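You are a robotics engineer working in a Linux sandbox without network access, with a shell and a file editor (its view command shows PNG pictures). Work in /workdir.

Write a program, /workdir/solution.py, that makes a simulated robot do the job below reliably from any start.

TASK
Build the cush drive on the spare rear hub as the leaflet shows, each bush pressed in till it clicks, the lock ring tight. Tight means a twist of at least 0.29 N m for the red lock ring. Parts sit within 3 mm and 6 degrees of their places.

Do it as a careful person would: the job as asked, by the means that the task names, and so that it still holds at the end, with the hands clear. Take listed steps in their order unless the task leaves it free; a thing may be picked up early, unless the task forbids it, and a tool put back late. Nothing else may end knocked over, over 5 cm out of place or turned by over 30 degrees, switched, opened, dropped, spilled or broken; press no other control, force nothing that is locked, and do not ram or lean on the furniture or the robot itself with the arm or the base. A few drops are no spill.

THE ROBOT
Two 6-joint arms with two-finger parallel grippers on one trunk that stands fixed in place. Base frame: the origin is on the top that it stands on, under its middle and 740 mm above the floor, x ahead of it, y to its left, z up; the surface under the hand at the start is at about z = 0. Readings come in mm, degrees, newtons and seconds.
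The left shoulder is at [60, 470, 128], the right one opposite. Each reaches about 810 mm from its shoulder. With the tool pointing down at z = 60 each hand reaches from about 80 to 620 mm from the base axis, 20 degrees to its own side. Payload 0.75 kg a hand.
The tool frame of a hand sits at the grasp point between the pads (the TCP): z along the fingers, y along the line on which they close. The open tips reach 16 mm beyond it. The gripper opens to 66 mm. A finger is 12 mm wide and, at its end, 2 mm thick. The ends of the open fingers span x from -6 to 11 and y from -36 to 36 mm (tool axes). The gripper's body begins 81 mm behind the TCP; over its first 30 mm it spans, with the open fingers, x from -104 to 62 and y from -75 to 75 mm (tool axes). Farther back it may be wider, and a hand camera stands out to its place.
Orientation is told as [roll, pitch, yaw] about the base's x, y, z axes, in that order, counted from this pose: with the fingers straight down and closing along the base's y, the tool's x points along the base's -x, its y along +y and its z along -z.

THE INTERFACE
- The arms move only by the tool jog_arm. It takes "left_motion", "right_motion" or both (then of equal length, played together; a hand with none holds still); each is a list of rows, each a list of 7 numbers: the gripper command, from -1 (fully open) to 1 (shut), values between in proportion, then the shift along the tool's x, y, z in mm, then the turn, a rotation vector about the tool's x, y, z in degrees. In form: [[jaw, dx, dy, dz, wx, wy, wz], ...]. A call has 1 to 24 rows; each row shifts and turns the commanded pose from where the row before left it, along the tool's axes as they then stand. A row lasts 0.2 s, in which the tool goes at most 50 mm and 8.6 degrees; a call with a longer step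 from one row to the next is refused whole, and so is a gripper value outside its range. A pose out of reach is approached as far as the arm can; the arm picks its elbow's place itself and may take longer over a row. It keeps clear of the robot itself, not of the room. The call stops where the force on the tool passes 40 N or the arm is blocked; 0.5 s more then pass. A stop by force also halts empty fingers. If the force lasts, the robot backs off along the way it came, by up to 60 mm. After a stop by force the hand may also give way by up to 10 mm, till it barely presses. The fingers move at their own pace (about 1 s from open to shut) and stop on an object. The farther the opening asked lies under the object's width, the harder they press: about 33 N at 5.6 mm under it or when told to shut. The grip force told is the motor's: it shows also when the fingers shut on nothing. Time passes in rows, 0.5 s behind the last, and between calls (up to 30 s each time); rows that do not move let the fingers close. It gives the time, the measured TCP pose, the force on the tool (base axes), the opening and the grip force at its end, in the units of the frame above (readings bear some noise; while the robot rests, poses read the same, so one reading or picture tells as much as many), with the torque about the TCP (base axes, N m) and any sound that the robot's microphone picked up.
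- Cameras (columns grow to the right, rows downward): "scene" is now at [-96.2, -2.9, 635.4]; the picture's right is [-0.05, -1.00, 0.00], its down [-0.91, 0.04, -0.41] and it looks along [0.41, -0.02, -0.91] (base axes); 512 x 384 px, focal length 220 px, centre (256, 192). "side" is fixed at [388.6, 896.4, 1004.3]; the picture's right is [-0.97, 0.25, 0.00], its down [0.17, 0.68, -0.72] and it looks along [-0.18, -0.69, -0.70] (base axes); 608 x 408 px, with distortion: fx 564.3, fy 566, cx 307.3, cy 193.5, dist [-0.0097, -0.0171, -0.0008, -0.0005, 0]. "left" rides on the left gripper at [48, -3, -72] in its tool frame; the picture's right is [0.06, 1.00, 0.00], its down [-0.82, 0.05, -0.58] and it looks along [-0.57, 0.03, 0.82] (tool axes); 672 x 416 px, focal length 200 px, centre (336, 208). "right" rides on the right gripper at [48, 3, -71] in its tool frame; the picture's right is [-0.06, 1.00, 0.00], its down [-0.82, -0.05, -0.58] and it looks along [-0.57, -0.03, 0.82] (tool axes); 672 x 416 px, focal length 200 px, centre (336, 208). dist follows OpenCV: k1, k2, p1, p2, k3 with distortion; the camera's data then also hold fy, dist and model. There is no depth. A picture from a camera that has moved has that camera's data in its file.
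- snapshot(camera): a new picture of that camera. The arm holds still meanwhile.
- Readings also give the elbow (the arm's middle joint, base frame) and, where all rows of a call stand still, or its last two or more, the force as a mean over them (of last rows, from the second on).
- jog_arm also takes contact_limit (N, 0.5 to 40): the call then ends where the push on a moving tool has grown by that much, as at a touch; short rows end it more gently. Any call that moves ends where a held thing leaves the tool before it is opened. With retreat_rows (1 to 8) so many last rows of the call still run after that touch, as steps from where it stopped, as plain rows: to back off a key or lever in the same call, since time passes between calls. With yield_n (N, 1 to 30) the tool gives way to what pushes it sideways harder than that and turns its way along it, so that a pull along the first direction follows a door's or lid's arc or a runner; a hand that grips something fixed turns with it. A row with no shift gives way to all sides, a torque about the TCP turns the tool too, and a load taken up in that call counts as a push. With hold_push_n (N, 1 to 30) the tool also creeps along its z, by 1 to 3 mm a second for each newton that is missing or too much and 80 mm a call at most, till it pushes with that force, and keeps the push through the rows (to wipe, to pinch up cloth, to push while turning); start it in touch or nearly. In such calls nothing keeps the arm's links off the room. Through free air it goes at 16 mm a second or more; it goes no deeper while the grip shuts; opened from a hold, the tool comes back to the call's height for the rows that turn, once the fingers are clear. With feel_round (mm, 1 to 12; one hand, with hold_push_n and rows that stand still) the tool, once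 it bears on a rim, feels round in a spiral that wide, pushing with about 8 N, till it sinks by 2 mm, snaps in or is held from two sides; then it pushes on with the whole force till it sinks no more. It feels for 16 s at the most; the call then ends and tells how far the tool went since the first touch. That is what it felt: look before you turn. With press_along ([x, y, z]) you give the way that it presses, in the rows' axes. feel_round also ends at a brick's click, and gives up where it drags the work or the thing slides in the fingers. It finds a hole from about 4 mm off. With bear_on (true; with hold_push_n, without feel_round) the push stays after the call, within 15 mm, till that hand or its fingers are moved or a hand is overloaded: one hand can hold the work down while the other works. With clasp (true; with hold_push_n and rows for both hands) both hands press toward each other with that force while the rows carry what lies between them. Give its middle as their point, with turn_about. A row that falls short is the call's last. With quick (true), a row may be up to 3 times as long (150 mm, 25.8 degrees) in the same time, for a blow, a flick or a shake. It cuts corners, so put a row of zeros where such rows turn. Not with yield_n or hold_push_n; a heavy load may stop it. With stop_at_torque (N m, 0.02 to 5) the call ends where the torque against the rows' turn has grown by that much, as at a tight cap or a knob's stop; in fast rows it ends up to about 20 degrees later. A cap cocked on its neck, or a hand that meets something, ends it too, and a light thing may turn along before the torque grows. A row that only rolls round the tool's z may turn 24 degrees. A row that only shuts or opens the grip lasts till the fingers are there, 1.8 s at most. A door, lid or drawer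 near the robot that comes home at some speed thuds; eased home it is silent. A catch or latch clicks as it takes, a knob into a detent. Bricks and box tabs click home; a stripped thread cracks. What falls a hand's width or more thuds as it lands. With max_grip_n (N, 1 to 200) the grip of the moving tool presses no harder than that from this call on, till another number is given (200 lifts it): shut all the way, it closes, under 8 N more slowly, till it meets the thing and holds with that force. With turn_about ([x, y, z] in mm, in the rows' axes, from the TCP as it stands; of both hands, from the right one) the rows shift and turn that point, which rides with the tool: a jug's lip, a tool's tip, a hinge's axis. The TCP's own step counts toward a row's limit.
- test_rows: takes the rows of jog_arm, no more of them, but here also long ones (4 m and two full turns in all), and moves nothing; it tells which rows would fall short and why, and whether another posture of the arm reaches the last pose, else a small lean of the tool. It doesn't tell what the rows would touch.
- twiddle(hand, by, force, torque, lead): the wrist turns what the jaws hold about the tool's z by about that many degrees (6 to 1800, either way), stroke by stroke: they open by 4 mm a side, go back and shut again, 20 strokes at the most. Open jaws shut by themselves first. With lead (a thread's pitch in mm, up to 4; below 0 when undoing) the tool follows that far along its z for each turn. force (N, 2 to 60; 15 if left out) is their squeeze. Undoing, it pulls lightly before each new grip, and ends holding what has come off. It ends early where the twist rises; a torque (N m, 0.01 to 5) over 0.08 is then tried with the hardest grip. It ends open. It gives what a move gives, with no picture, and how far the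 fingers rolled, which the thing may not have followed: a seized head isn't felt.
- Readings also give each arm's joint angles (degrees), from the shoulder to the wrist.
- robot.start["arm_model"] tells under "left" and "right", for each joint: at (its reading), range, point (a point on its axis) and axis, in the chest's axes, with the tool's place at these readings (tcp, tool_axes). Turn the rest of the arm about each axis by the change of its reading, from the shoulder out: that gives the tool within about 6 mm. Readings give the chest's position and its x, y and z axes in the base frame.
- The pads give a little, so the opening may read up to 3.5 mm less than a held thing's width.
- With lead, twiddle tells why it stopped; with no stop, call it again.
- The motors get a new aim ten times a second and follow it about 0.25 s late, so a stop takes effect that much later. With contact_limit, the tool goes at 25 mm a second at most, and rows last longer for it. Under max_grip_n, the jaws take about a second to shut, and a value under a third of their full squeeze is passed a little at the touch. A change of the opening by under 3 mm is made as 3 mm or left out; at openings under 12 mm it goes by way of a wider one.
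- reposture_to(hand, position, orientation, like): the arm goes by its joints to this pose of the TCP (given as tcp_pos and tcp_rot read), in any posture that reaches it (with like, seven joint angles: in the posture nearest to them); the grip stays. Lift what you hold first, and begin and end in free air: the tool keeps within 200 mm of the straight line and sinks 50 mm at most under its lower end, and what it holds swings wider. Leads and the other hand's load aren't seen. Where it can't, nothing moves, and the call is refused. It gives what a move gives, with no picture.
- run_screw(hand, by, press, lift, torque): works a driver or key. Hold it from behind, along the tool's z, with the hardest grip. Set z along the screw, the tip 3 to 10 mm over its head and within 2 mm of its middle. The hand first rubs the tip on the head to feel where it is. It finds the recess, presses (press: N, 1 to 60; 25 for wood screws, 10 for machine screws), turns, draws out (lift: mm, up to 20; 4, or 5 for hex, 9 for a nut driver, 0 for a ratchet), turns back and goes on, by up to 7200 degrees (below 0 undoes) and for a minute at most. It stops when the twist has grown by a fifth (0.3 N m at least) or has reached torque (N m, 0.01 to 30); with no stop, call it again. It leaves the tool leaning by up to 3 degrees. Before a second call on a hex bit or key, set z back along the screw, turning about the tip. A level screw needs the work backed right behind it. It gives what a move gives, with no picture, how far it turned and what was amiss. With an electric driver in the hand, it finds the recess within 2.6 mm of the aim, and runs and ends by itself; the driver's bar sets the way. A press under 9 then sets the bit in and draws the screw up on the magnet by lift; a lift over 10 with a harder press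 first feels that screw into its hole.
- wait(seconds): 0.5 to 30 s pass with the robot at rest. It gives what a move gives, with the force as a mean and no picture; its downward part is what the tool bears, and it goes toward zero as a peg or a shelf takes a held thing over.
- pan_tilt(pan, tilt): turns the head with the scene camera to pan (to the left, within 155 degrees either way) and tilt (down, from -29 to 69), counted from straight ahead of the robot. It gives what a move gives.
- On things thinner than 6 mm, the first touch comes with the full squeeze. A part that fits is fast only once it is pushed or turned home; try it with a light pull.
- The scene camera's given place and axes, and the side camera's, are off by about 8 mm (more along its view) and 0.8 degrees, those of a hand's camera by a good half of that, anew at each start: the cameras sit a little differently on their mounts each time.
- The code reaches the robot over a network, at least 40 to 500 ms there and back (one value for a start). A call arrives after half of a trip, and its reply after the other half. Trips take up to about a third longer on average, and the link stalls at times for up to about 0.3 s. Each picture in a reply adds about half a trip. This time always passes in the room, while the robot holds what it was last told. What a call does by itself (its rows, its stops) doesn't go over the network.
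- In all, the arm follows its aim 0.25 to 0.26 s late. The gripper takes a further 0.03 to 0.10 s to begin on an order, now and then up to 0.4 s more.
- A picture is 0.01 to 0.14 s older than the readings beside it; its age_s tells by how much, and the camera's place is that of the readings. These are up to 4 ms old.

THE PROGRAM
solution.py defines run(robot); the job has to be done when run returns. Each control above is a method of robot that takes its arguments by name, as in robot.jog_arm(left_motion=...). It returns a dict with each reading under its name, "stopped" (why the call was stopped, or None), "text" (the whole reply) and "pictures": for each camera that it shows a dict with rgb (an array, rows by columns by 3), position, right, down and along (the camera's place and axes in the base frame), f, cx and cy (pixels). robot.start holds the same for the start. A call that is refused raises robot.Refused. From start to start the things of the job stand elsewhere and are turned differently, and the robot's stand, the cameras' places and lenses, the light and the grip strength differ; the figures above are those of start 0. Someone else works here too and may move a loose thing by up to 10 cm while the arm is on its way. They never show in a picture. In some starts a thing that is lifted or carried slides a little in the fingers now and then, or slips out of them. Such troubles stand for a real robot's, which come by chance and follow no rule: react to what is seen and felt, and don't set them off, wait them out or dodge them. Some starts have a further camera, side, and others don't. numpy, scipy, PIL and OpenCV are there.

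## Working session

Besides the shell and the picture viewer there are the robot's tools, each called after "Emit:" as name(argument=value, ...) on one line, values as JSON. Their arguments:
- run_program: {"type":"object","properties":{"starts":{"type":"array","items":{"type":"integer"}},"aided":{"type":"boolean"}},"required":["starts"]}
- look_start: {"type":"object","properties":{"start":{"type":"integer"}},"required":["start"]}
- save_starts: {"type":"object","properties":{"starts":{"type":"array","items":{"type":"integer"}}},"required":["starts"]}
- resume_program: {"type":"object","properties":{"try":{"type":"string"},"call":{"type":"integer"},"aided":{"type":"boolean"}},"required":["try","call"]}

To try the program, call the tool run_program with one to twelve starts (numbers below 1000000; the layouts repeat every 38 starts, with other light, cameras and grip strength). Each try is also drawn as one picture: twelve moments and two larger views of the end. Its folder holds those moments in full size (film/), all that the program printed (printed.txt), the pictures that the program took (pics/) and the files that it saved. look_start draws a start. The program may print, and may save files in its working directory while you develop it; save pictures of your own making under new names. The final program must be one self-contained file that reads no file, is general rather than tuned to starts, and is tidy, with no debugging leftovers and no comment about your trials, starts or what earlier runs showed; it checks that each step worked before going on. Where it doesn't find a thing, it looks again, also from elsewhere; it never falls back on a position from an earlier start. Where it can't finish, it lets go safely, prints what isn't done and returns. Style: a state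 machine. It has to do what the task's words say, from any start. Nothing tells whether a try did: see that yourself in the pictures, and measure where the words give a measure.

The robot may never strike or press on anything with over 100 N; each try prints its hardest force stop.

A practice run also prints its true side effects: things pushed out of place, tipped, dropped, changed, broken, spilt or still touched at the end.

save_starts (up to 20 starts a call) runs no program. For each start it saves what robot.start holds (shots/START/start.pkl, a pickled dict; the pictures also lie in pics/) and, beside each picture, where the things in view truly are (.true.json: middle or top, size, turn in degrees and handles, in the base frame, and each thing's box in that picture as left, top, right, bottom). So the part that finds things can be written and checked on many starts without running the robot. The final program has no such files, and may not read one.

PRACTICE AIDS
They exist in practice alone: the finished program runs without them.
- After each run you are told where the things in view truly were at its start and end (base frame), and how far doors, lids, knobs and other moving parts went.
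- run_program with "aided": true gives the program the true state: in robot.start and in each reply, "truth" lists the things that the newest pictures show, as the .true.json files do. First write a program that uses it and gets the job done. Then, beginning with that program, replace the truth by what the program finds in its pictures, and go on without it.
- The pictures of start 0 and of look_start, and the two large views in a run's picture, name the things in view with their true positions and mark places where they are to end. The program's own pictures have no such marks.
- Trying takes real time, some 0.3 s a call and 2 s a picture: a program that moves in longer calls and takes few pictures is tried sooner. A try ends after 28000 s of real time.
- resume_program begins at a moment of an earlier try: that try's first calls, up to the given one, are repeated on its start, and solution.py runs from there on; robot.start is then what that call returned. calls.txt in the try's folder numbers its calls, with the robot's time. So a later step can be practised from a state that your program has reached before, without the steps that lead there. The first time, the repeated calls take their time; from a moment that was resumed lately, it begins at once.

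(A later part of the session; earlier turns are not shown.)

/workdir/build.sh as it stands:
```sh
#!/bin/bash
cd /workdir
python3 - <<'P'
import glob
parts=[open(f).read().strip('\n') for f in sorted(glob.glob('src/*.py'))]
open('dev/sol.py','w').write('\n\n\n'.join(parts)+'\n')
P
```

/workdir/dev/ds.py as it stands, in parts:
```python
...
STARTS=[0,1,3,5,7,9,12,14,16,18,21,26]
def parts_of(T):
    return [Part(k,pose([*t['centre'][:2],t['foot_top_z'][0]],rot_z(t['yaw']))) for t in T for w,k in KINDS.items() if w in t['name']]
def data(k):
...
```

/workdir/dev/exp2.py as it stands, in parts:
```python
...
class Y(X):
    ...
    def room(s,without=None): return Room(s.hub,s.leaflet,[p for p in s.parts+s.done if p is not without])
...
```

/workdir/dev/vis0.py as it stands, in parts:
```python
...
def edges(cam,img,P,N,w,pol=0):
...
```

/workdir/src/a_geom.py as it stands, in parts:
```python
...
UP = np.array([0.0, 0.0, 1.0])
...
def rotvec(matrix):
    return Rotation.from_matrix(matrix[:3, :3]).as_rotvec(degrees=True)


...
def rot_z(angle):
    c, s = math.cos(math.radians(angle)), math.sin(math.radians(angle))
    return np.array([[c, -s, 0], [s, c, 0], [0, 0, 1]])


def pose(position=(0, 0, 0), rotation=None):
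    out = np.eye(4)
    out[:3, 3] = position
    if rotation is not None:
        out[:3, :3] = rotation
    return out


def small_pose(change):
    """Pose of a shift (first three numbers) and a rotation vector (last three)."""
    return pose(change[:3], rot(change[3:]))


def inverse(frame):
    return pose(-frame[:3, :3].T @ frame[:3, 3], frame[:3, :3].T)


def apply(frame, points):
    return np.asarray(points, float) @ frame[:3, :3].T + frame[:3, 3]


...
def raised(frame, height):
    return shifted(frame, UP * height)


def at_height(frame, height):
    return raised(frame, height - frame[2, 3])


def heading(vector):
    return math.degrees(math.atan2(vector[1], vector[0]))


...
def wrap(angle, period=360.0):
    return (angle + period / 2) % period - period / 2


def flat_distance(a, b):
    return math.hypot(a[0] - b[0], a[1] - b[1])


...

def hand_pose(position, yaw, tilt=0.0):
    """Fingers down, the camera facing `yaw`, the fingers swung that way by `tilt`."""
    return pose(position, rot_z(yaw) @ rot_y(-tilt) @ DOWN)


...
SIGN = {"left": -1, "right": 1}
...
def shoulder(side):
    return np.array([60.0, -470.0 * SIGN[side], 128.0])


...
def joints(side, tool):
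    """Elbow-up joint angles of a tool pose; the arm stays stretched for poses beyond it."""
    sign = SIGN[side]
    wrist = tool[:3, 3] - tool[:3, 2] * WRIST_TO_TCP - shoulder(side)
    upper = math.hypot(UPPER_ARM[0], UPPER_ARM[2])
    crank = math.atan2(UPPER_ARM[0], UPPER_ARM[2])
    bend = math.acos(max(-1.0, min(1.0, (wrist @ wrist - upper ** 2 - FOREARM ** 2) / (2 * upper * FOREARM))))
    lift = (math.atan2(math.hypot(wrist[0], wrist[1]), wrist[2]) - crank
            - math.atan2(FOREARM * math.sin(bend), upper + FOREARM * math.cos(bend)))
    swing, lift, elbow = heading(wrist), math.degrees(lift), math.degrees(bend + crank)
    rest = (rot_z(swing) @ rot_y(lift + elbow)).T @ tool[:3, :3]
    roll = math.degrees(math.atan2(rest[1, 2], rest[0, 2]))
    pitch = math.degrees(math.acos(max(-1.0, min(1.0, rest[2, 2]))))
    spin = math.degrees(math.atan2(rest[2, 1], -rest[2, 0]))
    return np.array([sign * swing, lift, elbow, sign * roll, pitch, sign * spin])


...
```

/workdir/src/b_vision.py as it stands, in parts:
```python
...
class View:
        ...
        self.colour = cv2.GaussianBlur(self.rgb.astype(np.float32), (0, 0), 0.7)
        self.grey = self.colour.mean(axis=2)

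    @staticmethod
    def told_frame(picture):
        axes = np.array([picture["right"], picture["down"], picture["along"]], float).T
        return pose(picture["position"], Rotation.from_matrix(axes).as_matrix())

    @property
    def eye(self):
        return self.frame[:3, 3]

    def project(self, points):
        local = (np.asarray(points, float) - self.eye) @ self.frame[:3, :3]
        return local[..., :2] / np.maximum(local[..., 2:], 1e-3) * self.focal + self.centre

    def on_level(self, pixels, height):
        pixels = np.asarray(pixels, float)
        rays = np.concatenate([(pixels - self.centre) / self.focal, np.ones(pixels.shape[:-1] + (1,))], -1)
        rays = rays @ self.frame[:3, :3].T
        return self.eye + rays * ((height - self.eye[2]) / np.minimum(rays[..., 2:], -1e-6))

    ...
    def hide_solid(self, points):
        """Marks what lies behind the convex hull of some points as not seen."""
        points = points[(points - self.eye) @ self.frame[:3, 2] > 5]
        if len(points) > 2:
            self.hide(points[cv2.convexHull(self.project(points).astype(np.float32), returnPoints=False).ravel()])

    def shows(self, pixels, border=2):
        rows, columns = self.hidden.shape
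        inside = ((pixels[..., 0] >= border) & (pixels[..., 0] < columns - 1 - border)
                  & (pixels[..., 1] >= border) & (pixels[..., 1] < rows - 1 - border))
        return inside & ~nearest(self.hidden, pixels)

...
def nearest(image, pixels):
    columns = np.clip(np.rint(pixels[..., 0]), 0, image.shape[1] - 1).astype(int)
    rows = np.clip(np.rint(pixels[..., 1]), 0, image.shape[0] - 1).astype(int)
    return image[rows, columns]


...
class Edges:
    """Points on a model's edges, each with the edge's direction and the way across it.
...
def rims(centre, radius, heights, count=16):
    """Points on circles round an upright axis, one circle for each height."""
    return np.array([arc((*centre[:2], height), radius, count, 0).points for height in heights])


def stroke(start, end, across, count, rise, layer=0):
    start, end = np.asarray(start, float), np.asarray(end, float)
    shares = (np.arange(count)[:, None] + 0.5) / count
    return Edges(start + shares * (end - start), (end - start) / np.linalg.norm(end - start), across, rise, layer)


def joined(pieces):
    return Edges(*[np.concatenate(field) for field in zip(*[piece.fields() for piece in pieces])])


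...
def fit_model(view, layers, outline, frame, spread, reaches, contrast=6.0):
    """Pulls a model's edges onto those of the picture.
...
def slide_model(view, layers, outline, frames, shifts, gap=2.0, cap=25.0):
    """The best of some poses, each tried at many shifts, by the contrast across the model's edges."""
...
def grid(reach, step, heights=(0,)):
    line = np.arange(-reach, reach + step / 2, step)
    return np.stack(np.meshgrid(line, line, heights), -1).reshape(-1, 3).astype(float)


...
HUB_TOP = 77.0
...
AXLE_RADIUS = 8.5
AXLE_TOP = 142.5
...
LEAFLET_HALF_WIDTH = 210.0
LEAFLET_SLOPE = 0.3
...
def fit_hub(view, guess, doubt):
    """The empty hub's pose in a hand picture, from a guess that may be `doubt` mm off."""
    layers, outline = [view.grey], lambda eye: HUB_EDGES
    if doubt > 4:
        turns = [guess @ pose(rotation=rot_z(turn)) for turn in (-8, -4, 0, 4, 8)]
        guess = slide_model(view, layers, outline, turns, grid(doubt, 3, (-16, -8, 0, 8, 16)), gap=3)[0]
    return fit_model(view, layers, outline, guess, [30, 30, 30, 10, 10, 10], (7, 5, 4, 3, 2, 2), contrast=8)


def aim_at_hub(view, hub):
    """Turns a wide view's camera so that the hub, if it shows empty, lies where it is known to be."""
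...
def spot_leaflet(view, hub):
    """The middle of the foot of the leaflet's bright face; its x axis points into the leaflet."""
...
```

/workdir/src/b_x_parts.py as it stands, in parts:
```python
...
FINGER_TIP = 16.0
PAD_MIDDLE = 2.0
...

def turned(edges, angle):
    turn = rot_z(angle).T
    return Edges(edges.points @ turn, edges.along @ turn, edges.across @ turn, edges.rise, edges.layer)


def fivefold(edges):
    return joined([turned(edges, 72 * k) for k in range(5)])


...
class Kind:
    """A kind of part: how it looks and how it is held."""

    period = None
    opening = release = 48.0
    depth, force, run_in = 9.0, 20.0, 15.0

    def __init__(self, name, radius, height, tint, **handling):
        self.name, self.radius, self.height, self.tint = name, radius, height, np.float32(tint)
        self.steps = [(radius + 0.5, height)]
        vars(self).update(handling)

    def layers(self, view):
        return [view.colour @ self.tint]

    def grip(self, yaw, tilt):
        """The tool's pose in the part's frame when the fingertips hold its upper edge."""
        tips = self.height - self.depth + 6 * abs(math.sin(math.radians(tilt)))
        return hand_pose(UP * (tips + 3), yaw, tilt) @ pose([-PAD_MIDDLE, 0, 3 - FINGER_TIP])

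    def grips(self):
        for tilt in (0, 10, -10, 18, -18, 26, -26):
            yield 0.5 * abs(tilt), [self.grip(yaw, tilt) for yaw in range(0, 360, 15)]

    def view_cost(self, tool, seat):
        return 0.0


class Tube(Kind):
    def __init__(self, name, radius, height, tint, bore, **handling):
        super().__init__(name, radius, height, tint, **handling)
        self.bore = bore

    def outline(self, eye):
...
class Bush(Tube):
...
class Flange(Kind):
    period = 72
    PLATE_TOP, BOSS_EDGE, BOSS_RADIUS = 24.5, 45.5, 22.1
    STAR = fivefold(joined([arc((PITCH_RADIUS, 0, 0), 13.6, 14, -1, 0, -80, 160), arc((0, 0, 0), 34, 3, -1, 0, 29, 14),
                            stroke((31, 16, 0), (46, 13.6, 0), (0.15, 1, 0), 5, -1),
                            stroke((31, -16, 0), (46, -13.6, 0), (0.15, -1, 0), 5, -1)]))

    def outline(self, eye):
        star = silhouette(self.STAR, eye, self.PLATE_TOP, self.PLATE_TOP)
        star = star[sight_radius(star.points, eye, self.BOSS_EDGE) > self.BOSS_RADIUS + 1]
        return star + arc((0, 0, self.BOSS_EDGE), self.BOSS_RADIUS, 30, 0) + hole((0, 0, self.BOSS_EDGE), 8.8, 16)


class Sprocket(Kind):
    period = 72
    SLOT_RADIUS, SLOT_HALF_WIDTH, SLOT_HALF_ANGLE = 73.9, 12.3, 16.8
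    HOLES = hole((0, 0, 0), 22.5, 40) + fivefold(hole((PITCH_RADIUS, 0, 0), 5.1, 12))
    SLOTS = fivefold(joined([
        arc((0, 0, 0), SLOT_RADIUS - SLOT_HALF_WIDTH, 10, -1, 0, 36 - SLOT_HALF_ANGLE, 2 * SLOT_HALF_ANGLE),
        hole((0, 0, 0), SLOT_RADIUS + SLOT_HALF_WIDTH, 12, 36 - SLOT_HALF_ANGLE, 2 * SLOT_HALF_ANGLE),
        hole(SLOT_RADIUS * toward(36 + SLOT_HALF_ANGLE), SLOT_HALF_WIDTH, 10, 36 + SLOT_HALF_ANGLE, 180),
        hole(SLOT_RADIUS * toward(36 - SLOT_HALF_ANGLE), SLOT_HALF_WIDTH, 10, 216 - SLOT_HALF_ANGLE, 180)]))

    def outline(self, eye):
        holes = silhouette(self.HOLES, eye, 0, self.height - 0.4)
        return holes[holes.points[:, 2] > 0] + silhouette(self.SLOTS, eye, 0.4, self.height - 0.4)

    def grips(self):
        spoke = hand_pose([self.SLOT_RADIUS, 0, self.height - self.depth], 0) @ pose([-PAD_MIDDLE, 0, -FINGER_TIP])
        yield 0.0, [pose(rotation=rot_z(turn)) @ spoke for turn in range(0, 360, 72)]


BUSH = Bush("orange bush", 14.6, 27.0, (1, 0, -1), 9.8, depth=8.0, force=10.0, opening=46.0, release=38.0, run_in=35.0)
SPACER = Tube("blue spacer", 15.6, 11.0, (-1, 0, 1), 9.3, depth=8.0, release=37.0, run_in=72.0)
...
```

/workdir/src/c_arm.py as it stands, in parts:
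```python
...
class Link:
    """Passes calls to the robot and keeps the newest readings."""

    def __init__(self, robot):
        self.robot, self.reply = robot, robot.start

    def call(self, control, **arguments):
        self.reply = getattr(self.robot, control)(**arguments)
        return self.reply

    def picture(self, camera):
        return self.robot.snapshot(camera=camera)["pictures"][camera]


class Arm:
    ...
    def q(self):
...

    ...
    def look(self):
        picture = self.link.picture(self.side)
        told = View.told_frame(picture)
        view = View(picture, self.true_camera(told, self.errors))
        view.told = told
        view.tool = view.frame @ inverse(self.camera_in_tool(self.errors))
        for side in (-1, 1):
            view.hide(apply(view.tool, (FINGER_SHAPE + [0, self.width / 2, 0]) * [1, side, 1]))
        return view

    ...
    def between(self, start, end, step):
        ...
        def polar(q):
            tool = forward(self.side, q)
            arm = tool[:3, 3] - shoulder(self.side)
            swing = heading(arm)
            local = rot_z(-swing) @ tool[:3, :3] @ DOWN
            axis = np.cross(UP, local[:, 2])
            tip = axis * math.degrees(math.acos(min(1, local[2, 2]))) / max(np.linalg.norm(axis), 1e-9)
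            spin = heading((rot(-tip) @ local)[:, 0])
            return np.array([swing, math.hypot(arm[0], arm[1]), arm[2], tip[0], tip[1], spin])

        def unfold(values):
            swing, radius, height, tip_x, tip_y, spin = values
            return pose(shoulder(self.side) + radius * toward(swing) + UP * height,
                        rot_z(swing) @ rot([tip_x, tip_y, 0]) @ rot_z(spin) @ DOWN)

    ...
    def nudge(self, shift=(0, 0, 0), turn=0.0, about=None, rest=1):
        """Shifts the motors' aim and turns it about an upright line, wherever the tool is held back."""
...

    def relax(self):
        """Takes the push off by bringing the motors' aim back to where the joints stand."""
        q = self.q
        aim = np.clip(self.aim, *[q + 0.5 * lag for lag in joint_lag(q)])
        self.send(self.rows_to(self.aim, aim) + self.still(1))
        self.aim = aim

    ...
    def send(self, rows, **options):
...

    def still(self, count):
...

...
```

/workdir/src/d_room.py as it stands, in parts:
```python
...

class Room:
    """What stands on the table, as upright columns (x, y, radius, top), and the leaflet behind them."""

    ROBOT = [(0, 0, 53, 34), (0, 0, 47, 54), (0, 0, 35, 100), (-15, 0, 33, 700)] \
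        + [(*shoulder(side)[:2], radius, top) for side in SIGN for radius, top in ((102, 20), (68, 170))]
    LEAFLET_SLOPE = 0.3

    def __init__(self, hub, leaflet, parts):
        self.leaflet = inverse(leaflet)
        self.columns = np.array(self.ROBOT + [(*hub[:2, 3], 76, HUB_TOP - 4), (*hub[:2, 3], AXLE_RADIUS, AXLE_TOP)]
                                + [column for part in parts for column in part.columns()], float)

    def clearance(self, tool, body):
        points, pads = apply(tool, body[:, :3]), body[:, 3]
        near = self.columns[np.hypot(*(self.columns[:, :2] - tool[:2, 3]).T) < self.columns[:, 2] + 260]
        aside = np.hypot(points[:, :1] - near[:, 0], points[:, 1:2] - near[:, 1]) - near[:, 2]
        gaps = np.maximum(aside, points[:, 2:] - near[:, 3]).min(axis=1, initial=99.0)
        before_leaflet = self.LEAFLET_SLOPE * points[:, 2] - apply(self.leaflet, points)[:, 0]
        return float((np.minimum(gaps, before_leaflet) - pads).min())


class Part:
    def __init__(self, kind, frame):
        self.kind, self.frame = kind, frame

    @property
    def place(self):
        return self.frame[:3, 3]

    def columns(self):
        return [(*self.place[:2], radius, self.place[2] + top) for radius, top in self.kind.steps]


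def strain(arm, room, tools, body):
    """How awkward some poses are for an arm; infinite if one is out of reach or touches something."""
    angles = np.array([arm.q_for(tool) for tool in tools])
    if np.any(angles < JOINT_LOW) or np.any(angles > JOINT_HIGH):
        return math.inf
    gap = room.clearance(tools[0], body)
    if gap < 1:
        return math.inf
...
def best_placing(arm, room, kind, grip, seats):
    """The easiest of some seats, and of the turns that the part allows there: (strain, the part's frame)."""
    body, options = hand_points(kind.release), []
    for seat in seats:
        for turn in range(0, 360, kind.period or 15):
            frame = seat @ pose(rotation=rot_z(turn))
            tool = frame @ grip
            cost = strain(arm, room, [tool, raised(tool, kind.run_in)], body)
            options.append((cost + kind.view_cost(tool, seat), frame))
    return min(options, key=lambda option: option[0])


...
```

View /workdir/pics/m.png

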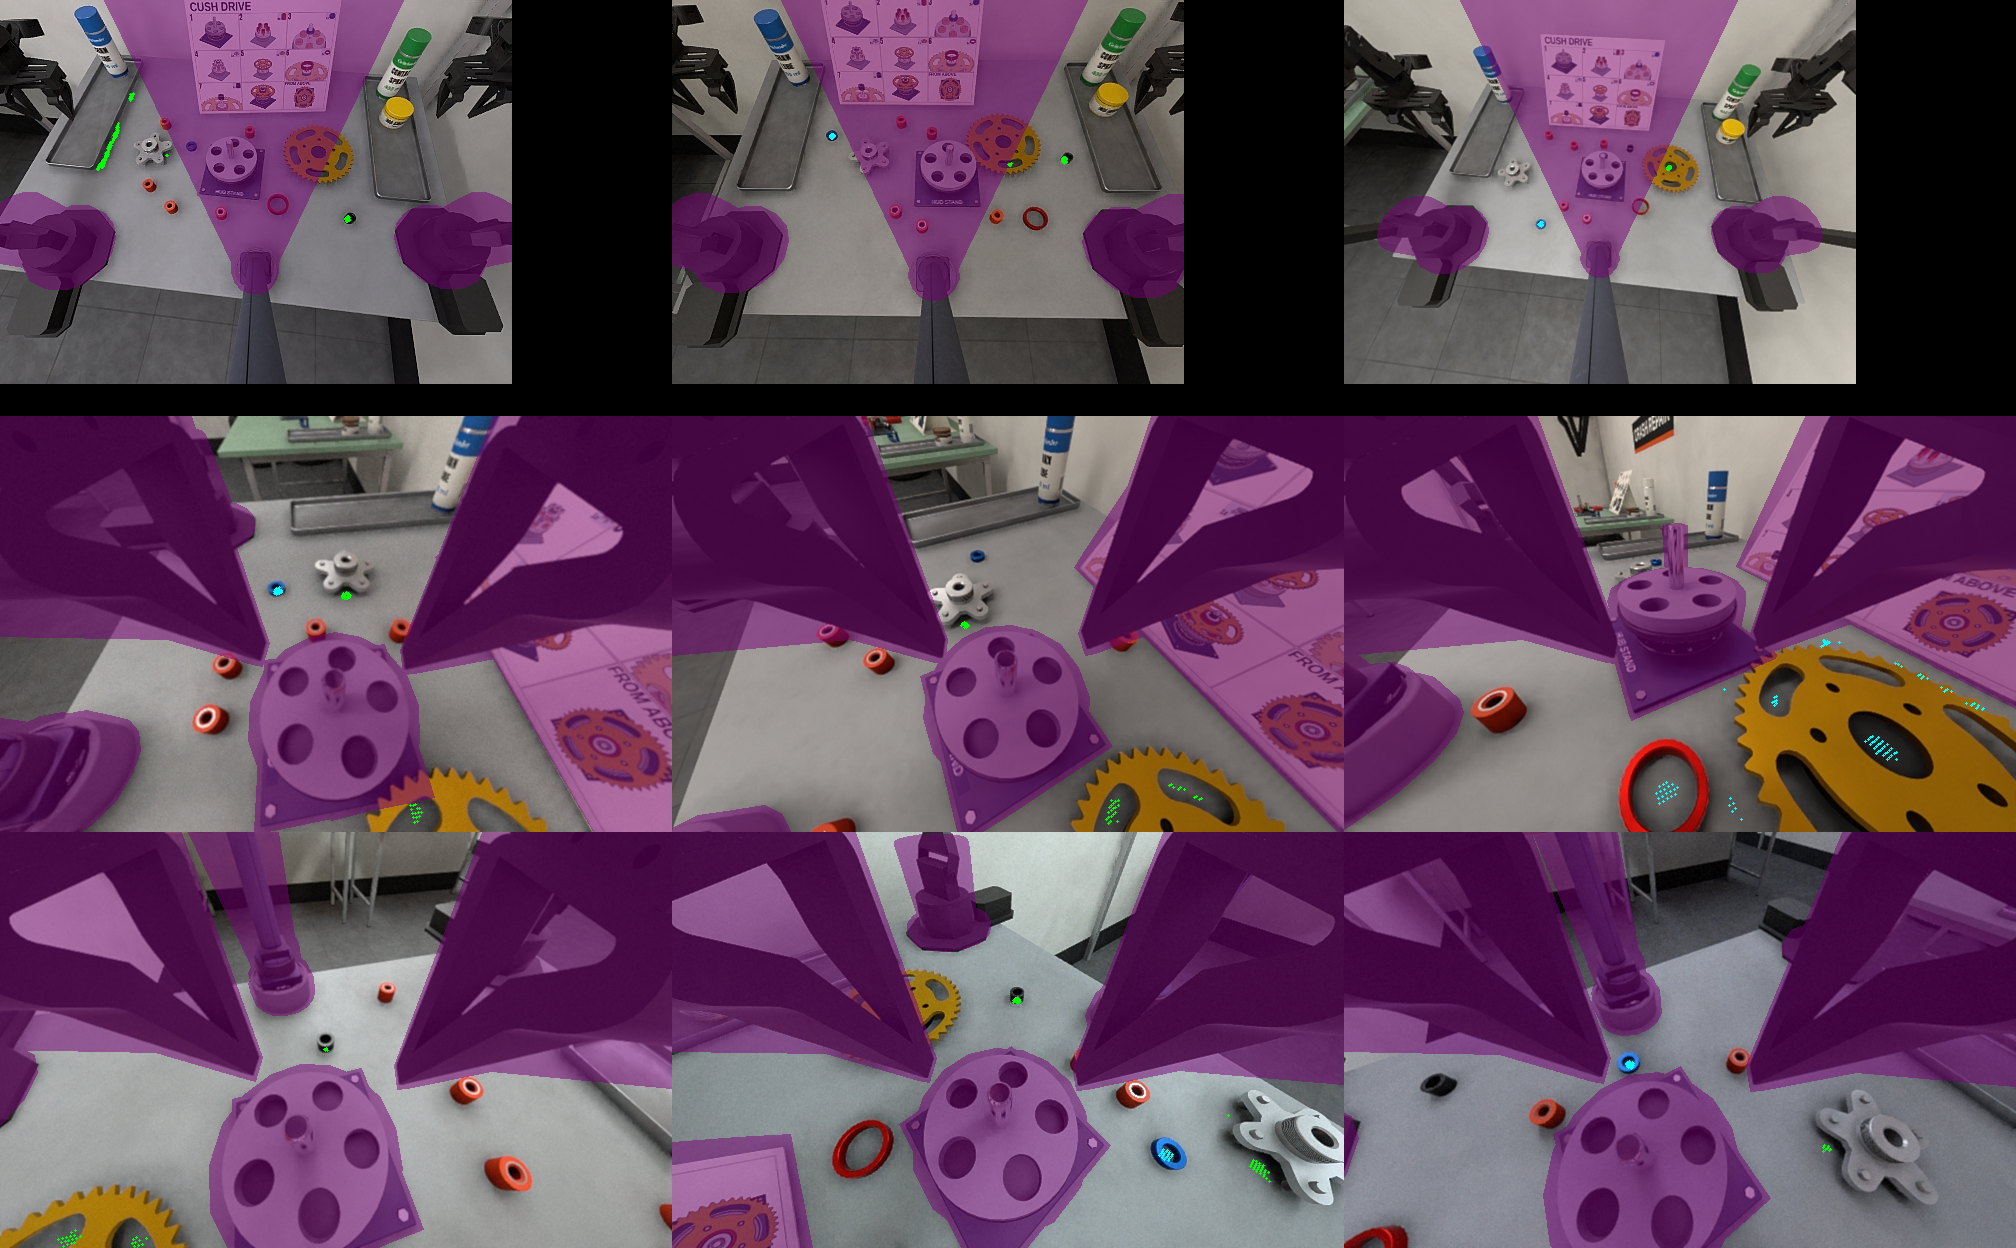

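```bash
cd /workdir && export OMP_NUM_THREADS=1 && python3 - <<'E'
p='src/b_x_parts.py';s=open(p).read()
s=s.replace('''def turned(edges, angle):
    turn = rot_z(angle).T
    return Edges(edges.points @ turn, edges.along @ turn, edges.across @ turn, edges.rise, edges.layer)


def fivefold(edges):
    return joined([turned(edges, 72 * k) for k in range(5)])
''','''def carried(frame, edges):
    turn = frame[:3, :3].T
    return Edges(apply(frame, edges.points), edges.along @ turn, edges.across @ turn, edges.rise, edges.layer)


def fivefold(edges):
    return joined([carried(spin(72 * k), edges) for k in range(5)])
''')
s=s.replace('''    """A kind of part: how it looks and how it is held."""

    period = None
    opening = release = 48.0
    depth, force, run_in = 9.0, 20.0, 15.0
''','''    """A kind of part: how it looks, how it is held and how it goes on.

    `core` holds points within its material and `halo` points just beside it. `hover`, `catches`
    and `seat` are heights of its underside: over the hub, where it may be held up, and at home.
    """

    period = hues = None
    opening = release = 48.0
    force, foot, least_score = 20.0, 0.0, 0.6
    hover, catches = AXLE_TOP + 9, (AXLE_TOP,)
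    held_spread = (2, 0.7, 0.3, 0.7, 3, 1e-3)
''')
s=s.replace('''        self.bore = bore
''','''        self.bore, self.width = bore, 2 * radius
        self.core = np.concatenate(rims((0, 0), (radius + bore) / 2, (0.4 * height, height - 1), 12))
        self.halo = rims((0, 0), radius + 7, (0, height), 12)
''')
s=s.replace('''                            stroke((31, -16, 0), (46, -13.6, 0), (0.15, -1, 0), 5, -1)]))
''','''                            stroke((31, -16, 0), (46, -13.6, 0), (0.15, -1, 0), 5, -1)]))
    width, held_spread = 2 * BOSS_RADIUS, (2, 1, 0.5, 2, 3, 2)
    core, halo = rims((0, 0), 4, [BOSS_EDGE], 6)[0], rims((0, 0), 15, [BOSS_EDGE], 12)
''')
s=s.replace('''216 - SLOT_HALF_ANGLE, 180)]))
''','''216 - SLOT_HALF_ANGLE, 180)]))
    width, held_spread = 24.0, (3, 3, 3, 6, 6, 3)
    core = np.concatenate([rims((0, 0), 94, [6], 24)[0], rims((0, 0), 32, [6], 8)[0]])
    halo = np.concatenate([rims((0, 0), 112, [6], 24), rims((0, 0), 12, [6], 8)], axis=1)
''')
s=s.replace("[pose(rotation=rot_z(turn)) @ spoke","[spin(turn) @ spoke")
s=s[:s.index('BUSH = Bush(')]+'''GREY = np.full(3, 1 / 3)
BUSH = Bush("orange bush", 14.6, 27.0, (1, 0, -1), 9.8, hues=(4, 24), depth=8.0, force=200.0, opening=46.0, release=38.0,
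            hover=104.0, seat=62.0)
SPACER = Tube("blue spacer", 15.6, 11.0, (-1, 0, 1), 9.3, hues=(195, 235), depth=8.0, release=37.0, seat=HUB_TOP)
FLANGE = Flange("drive flange", 59.6, 47.0, GREY, darkness=(0.95, 0.7), least_score=0.45, depth=13.0, force=200.0,
                opening=62.0, release=56.0, catches=(127.0, 89.0), seat=72.5, steps=[(60, 31), (23, 47)])
SPROCKET = Sprocket("sprocket", 104.0, 6.0, (0.5, 0.5, -1), hues=(34, 56), foot=20.0, depth=12.0, force=200.0,
                    opening=40.0, release=34.0, catches=(119.5, 103.5), seat=97.5)
RING = Tube("red lock ring", 28.6, 14.0, (1, -1, 0), 22.8, hues=(-14, 5), depth=10.0, opening=66.0, release=66.0,
            catches=(119.5,), seat=108.5)
COLLAR = Tube("black collar", 13.3, 20.0, -GREY, 9.2, darkness=(0.72, 0.5), least_score=0.72, depth=10.0, opening=44.0,
              release=38.0, seat=119.5)
BUSH_END = Bush("end of a seated bush", BUSH.radius, BUSH.seat + BUSH.height - HUB_TOP, BUSH.tint, BUSH.bore)


def fit_part(view, kind, guess, spread, reaches=(5, 3, 2, 2)):
    spread = [*spread[:5], spread[5] if kind.period else 1e-3]
    return fit_model(view, kind.layers(view), kind.outline, guess, spread, reaches)


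def find_standing(view, kind, guess, doubt):
    """A part that stands upright, from a guess that may be `doubt` mm off."""
    frames = [guess @ spin(turn) for turn in (range(-36, 36, 4) if kind.period else [0])]
    guess = slide_model(view, kind.layers(view), kind.outline, frames, grid(doubt, 2))[0]
    return fit_part(view, kind, guess, [10, 10, 1.5, 0.4, 0.4, 5])


def fit_held(view, kind, hold, spread):
    """A part between the fingers. Its frame is given in the tool's; `spread` counts at the pads."""
    pads = pose([PAD_MIDDLE, 0, FINGER_TIP - 4], (hold @ spin(heading(hold[1]) - 90))[:3, :3])
    in_pads = inverse(pads) @ hold
    squeezed = np.diag([1, 1 - kind.softness * view.grip_force, 1, 1]) @ in_pads

    def outline(eye):
        return carried(squeezed, kind.outline(apply(np.linalg.inv(squeezed), eye)))

    fit = fit_model(view, kind.layers(view), outline, view.tool @ pads, spread, (8, 5, 3, 2, 2))
    fit.frame = inverse(view.tool) @ fit.frame @ in_pads
    return fit
'''
s=s.replace("force, foot, least_score = 20.0, 0.0, 0.6","force, softness, foot, least_score = 20.0, 0.0, 0.0, 0.6").replace("hover=104.0, seat=62.0","softness=0.0043, hover=104.0, seat=62.0")
open(p,'w').write(s)

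p='src/a_geom.py';s=open(p).read()
s=s.replace('''def small_pose(''','''def spin(angle):
    return pose(rotation=rot_z(angle))


def small_pose(''')
s=s.replace('''def hand_pose(''','''def upright(frame):
    return pose(frame[:3, 3], rot_z(heading(frame[:, 0])))


def angle_between(first, second):
    return float(np.linalg.norm(rotvec(inverse(first) @ second)))


def hand_pose(''')
s=s.replace("    spin = math.degrees(math.atan2(rest[2, 1]","    twist = math.degrees(math.atan2(rest[2, 1]").replace("sign * spin]","sign * twist]")
open(p,'w').write(s)

p='src/b_vision.py';s=open(p).read().replace("pose(rotation=rot_z(turn))","spin(turn)");open(p,'w').write(s)

p='src/c_arm.py';s=open(p).read()
s=s.replace("spin = heading(","twist = heading(").replace("tip[1], spin]","tip[1], twist]").replace("tip_y, spin =","tip_y, twist =").replace("rot_z(spin)","rot_z(twist)").replace("pose(rotation=rot_z(turn))","spin(turn)")
s=s.replace('''    """Passes calls to the robot and keeps the newest readings."""

    def __init__(self, robot):
        self.robot, self.reply = robot, robot.start

    def call(self, control, **arguments):
        self.reply = getattr(self.robot, control)(**arguments)
        return self.reply

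    def picture(self, camera):
        return self.robot.snapshot(camera=camera)["pictures"][camera]
''','''    """Passes calls to the robot, keeps the newest readings and listens for a click."""

    def __init__(self, robot):
        self.robot, self.reply, self.clicked = robot, robot.start, False

    def listen(self, reply):
        heard = " ".join(line for line in reply["text"].splitlines() if "heard" in line)
        self.clicked |= "snap" in heard or "click" in heard
        return reply

    def call(self, control, **arguments):
        self.reply = self.listen(getattr(self.robot, control)(**arguments))
        return self.reply

    def picture(self, camera):
        return self.listen(self.robot.snapshot(camera=camera))["pictures"][camera]
''')
s=s.replace('''    @property
    def tool(self):''','''    @property
    def twist(self):
        return self.link.reply[self.side + "_torque"][2]

    @property
    def tool(self):''')
s=s.replace('''        view.told = told
''','''        view.told, view.grip_force = told, self.link.reply[self.side + "_gripper_force"]
''')
s=s.replace('''    def relax(self):''','''    def roll(self, angle, step, rest=0, **options):
        """Turns the hand about the tool's z axis, by `step` degrees a row at most."""
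        count = math.ceil(abs(angle) / step)
        reply = self.send([[self.jaw, 0, 0, 0, 0, 0, float(angle) / count]] * count + self.still(rest), **options)
        self.aim = self.q if reply["stopped"] else self.aim + [0, 0, 0, 0, 0, SIGN[self.side] * angle]
        return reply

    def feel_down(self, push, width):
        """Feels round for a hole under the held part and pushes it in; then takes the push off."""
        down = [float(value) for value in -self.tool[2, :3]]
        self.send(self.still(3), hold_push_n=push, feel_round=width, press_along=down)
        self.aim = self.q
        for _ in range(4):
            if self.force[2] < 9:
                break
            self.nudge(UP * (self.force[2] - 4) / 1.3)
        self.aim = self.q

    def relax(self):''')
open(p,'w').write(s)

p='src/d_room.py';s=open(p).read()
a=s.index('class Room:');b=s.index('class Part:')
s=s[:a]+'''class Room:
    """What stands on the bench: upright columns (x, y, radius, top), boxes and the leaflet."""

    ROBOT = [(0, 0, 53, 34), (0, 0, 47, 54), (0, 0, 35, 100)] \\
        + [(*shoulder(side)[:2], radius, top) for side in SIGN for radius, top in ((102, 20), (68, 170))]
    MAST = (-15, 0, 33, 700)
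    # In the axes of the hub's stand: the cans, and as (x, y, half length, half width, top) its plate and the pans.
    CANS = [(370, 480, 40, 216), (370, -480, 40, 216), (250, -486, 47, 68)]
    BOXES = np.array([(0, 0, 85, 85, 8), (195, 480, 244, 77, 21), (195, -480, 244, 77, 21)], float)

    def __init__(self, hub, leaflet, parts):
        self.bench, self.leaflet = at_height(hub, 0), leaflet
        fixed = [(0, 0, 76, HUB_TOP - 4), (0, 0, AXLE_RADIUS, AXLE_TOP)] + self.CANS
        self.columns = np.array([self.MAST] + self.ROBOT
                                + [(*apply(self.bench, (x, y, 0))[:2], radius, top) for x, y, radius, top in fixed]
                                + [column for part in parts for column in part.columns()], float)

    def clearance(self, tool, body):
        points, pads = apply(tool, body[:, :3]), body[:, 3]
        if (points[:, 2] - pads).min() < 0:
            return 0.0
        near = self.columns[np.hypot(*(self.columns[:, :2] - tool[:2, 3]).T) < self.columns[:, 2] + 260]
        aside = np.hypot(points[:, :1] - near[:, 0], points[:, 1:2] - near[:, 1]) - near[:, 2]
        to_columns = np.maximum(aside, points[:, 2:] - near[:, 3]).min(axis=1, initial=99.0)
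        aside = (np.abs(apply(inverse(self.bench), points)[:, None, :2] - self.BOXES[:, :2]) - self.BOXES[:, 2:4]).max(axis=2)
        to_boxes = np.maximum(aside, points[:, 2:] - self.BOXES[:, 4]).min(axis=1)
        x, y, z = apply(inverse(self.leaflet), points).T
        to_leaflet = np.maximum(LEAFLET_SLOPE * z - x, np.abs(y) - LEAFLET_HALF_WIDTH - 10)
        return float((np.minimum.reduce([to_columns, to_boxes, to_leaflet]) - pads).min())

    def solids(self, margin):
        """Sets of points whose convex hulls cover what stands here."""
        for column in self.columns[1:]:
            yield np.concatenate(rims(column, column[2] + margin, np.linspace(0, column[3], 2 + int(column[3] / 40))))
        yield np.concatenate([rims((-0.19 * height, 0), 30 + margin, [height])[0] for height in range(0, 401, 50)])
        for x, y, length, width, top in self.BOXES:
            yield apply(self.bench, grid(1, 0.25, (0, 1)) * (length + margin, width + margin, top) + (x, y, 0))
        sheet = grid(1, 0.25, np.linspace(0, 1, 8)) * (50 + margin, LEAFLET_HALF_WIDTH + 3 * margin, 280) + (50, 0, 0)
        yield apply(self.leaflet, sheet + sheet[:, 2:] * (LEAFLET_SLOPE, 0, 0))

    def places(self, step):
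        """Places all over the bench's top."""
        x, y = np.meshgrid(np.arange(-335, 400, step), np.arange(-410, 410, step))
        places = np.column_stack([x.ravel(), y.ravel(), np.zeros(x.size)])
        return apply(self.bench, places[np.hypot(places[:, 0], places[:, 1]) > 70])


'''+s[b:]
s=s.replace("frame = seat @ pose(rotation=rot_z(turn))","frame = seat @ spin(turn)").replace("raised(tool, kind.run_in)","raised(tool, kind.hover - kind.seat)")
open(p,'w').write(s)
E
cat > src/e_survey.py <<'E'
# ---------------------------------------------------------------- finding the loose parts

def ramp(values, low, high):
    return np.clip((values - low) / (high - low), 0, 1)


class Survey:
    """Searches one picture for loose parts, the large ones first."""

    FAINT = 0.33

    def __init__(self, view, room):
        self.view = copy.copy(view)
        for solid in room.solids(3 + view.eye[2] / 100):
            self.view.hide_solid(solid)
        self.reach = 1.2 * view.eye[2] + 40
        places = room.places(3.0)
        self.places = places[np.hypot(*(places - view.eye).T[:2]) < self.reach]
        pixels = view.project(places[::7])
        colours = nearest(view.colour, pixels[self.view.shows(pixels)])
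        greys = colours[colours.min(axis=1) > 0.65 * colours.max(axis=1)]
        balanced = view.colour / (np.median(greys, axis=0) if len(greys) > 20 else 128)
        self.hue, self.saturation, self.value = cv2.split(cv2.cvtColor(np.float32(balanced), cv2.COLOR_RGB2HSV))

    def likeness(self, kind):
        """How much each pixel looks like the kind's core."""
        if kind.hues is None:
            return ramp(self.value, *kind.darkness) * ramp(self.saturation * self.value, 0.2, 0.1)
        low, high = kind.hues
        beside = np.abs(wrap(self.hue - (low + high) / 2)) - (high - low) / 2
        return ramp(beside, 3, 0) * ramp(self.saturation, 0.15, 0.4) * ramp(self.value, 0.12, 0.25)

    def shown(self, kind, place):
        return self.view.shows(self.view.project(place + np.concatenate([kind.core, kind.halo[-1]]))).mean()

    def scores(self, kind, likeness, places):
        inner = self.view.project(places[:, None] + kind.core)
        outer = self.view.project(places[:, None, None] + kind.halo)
        shown, clear = self.view.shows(inner), self.view.shows(outer).all(axis=1)
        filled = (nearest(likeness, inner) * shown).sum(axis=1) / np.maximum(shown.sum(axis=1), 0.6 * len(kind.core))
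        spilt = np.where(clear, nearest(likeness, outer).min(axis=1), 0.0 if kind.hues else 0.7).mean(axis=1)
        return filled - spilt

    def spot(self, kind, places):
        """Yields (frame, score) of what looks like the kind at some places, the best first."""
        likeness = self.likeness(kind)
        probes = self.view.project(places[:, None] + kind.core[::5])
        places = places[(nearest(likeness, probes) * self.view.shows(probes)).mean(axis=1) > 0.2]
        for _ in range(7):
            scores = self.scores(kind, likeness, places) if len(places) else np.zeros(0)
            places, scores = places[scores > self.FAINT], scores[scores > self.FAINT]
            if not len(places):
                return
            near = np.hypot(*(places - places[scores.argmax()]).T[:2]) < (12 if kind is FLANGE else 1.6 * kind.radius)
            frame, score = pose(places[near & (scores > scores.max() - 0.06)].mean(axis=0)), scores.max()
            if kind is FLANGE:
                frames = [frame @ spin(turn) for turn in range(0, 72, 6)]
                frame, score = slide_model(self.view, [self.value / 0.15], kind.outline, frames, grid(4, 2), 1.5, 1.0)
            yield frame, score
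            places = places[~near]

    def update(self, parts, certain=None):
        """Brings a list of loose parts up to date; the one that is `certain` stays as it is."""
        for kind in (SPROCKET, RING, BUSH, SPACER, FLANGE, COLLAR):
            unseen = [part for part in parts if part.kind is kind]
            for frame, score in self.spot(kind, self.places + UP * kind.foot):
                place = frame[:3, 3]
                known = min(unseen, key=lambda part: flat_distance(part.place, place), default=None)
                if known and flat_distance(known.place, place) < 22 + kind.radius / 3:
                    unseen.remove(known)
                    if known is not certain and score > kind.least_score and self.shown(kind, place) > 0.85:
                        known.frame = frame
                elif score > kind.least_score and (kind.hues or not any(part.covers(place) for part in parts)):
                    parts.append(Part(kind, frame))
                else:
                    continue
                for radius, top in kind.steps:
                    self.view.hide_solid(np.concatenate(rims(place, radius + 1, (place[2], place[2] + top))))
            for part in unseen:
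                in_reach = flat_distance(part.place, self.view.eye) < self.reach - 20
                if part is not certain and in_reach and self.shown(kind, part.place) > 0.85:
                    parts.remove(part)
E
python3 - <<'E'
p='/workdir/src/d_room.py';s=open(p).read()
s=s.replace('''    def columns(self):
''','''    def covers(self, place):
        return flat_distance(self.place, place) < self.kind.radius + 8

    def columns(self):
''')
open(p,'w').write(s)
E
./build.sh; cat > dev/t36.py <<'E'
from ds import *
import time
def diff(L,P):
    e=[min([flat_distance(p.place,q.place) for q in L if q.kind is p.kind],default=999) for p in P]
    miss=[p.kind.name for p,d in zip(P,e) if d>20]
    false=[(q.kind.name,np.round(q.place[:2])) for q in L if min(flat_distance(p.place,q.place) for p in P if q.kind is p.kind)>20]
    return 'n%d err %.0f'%(len(L),max(d for d in e if d<=20)),miss,false
for k in STARTS:
    V,hub,C,T=data(k);P=parts_of(T);sv=V[max(V)];sv.frame=sv.frame@pose(rotation=aim_at_hub(sv,hub));room=Room(hub,spot_leaflet(sv,hub),[])
    L=[];t=time.time();Survey(sv,room).update(L);print(k,'scene',*diff(L,P),'%.1fs'%(time.time()-t),end=' ')
    for n,v in V.items():
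        if v.side!='scene':
            Survey(v,room).update(L);d=diff(L,P)
            if d[1] or d[2] or len(L)!=10: print('\n    ',n,*d,end='')
    print(' all',*diff(L,P),'%.1fs'%(time.time()-t))
E
python3 dev/t36.py
```

```text
0 scene n10 err 9 [] [] 0.2s  all n10 err 7 [] [] 2.1s
1 scene n10 err 8 [] [] 0.2s  all n10 err 7 [] [] 2.0s
3 scene n10 err 5 [] [] 0.2s  all n10 err 4 [] [] 2.1s
5 scene n10 err 17 [] [] 0.2s  all n10 err 11 [] [] 2.1s
7 scene n10 err 5 [] [] 0.2s 
     14 n11 err 6 [] [('red lock ring', array([110., 246.]))]
     18 n11 err 6 [] [('red lock ring', array([110., 246.]))]
     22 n11 err 6 [] [('red lock ring', array([110., 246.]))]
     26 n11 err 9 [] [('red lock ring', array([110., 246.]))]
     31 n11 err 9 [] [('red lock ring', array([110., 246.]))]
     35 n11 err 6 [] [('red lock ring', array([110., 246.]))]
     39 n11 err 6 [] [('red lock ring', array([110., 246.]))]
     43 n11 err 6 [] [('red lock ring', array([110., 246.]))]
     47 n11 err 7 [] [('red lock ring', array([110., 246.]))] all n10 err 5 [] [] 2.2s
9 scene n10 err 18 [] [] 0.2s 
     18 n11 err 18 [] [('orange bush', array([442., 205.]))]
     22 n11 err 13 [] [('orange bush', array([442., 205.]))]
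     26 n11 err 13 [] [('orange bush', array([442., 205.]))] all n10 err 16 [] [] 2.3s
12 scene n10 err 8 [] [] 0.2s  all n10 err 7 [] [] 2.2s
14 scene n10 err 9 [] [] 0.2s  all n10 err 7 [] [] 2.0s
16 scene n10 err 8 [] [] 0.2s  all n10 err 8 [] [] 2.1s
18 scene n10 err 9 [] [] 0.2s  all n10 err 7 [] [] 2.1s
21 scene n10 err 7 [] [] 0.2s  all n10 err 7 [] [] 2.1s
26 scene n10 err 7 [] [] 0.2s  all n10 err 12 [] [] 2.0s
```

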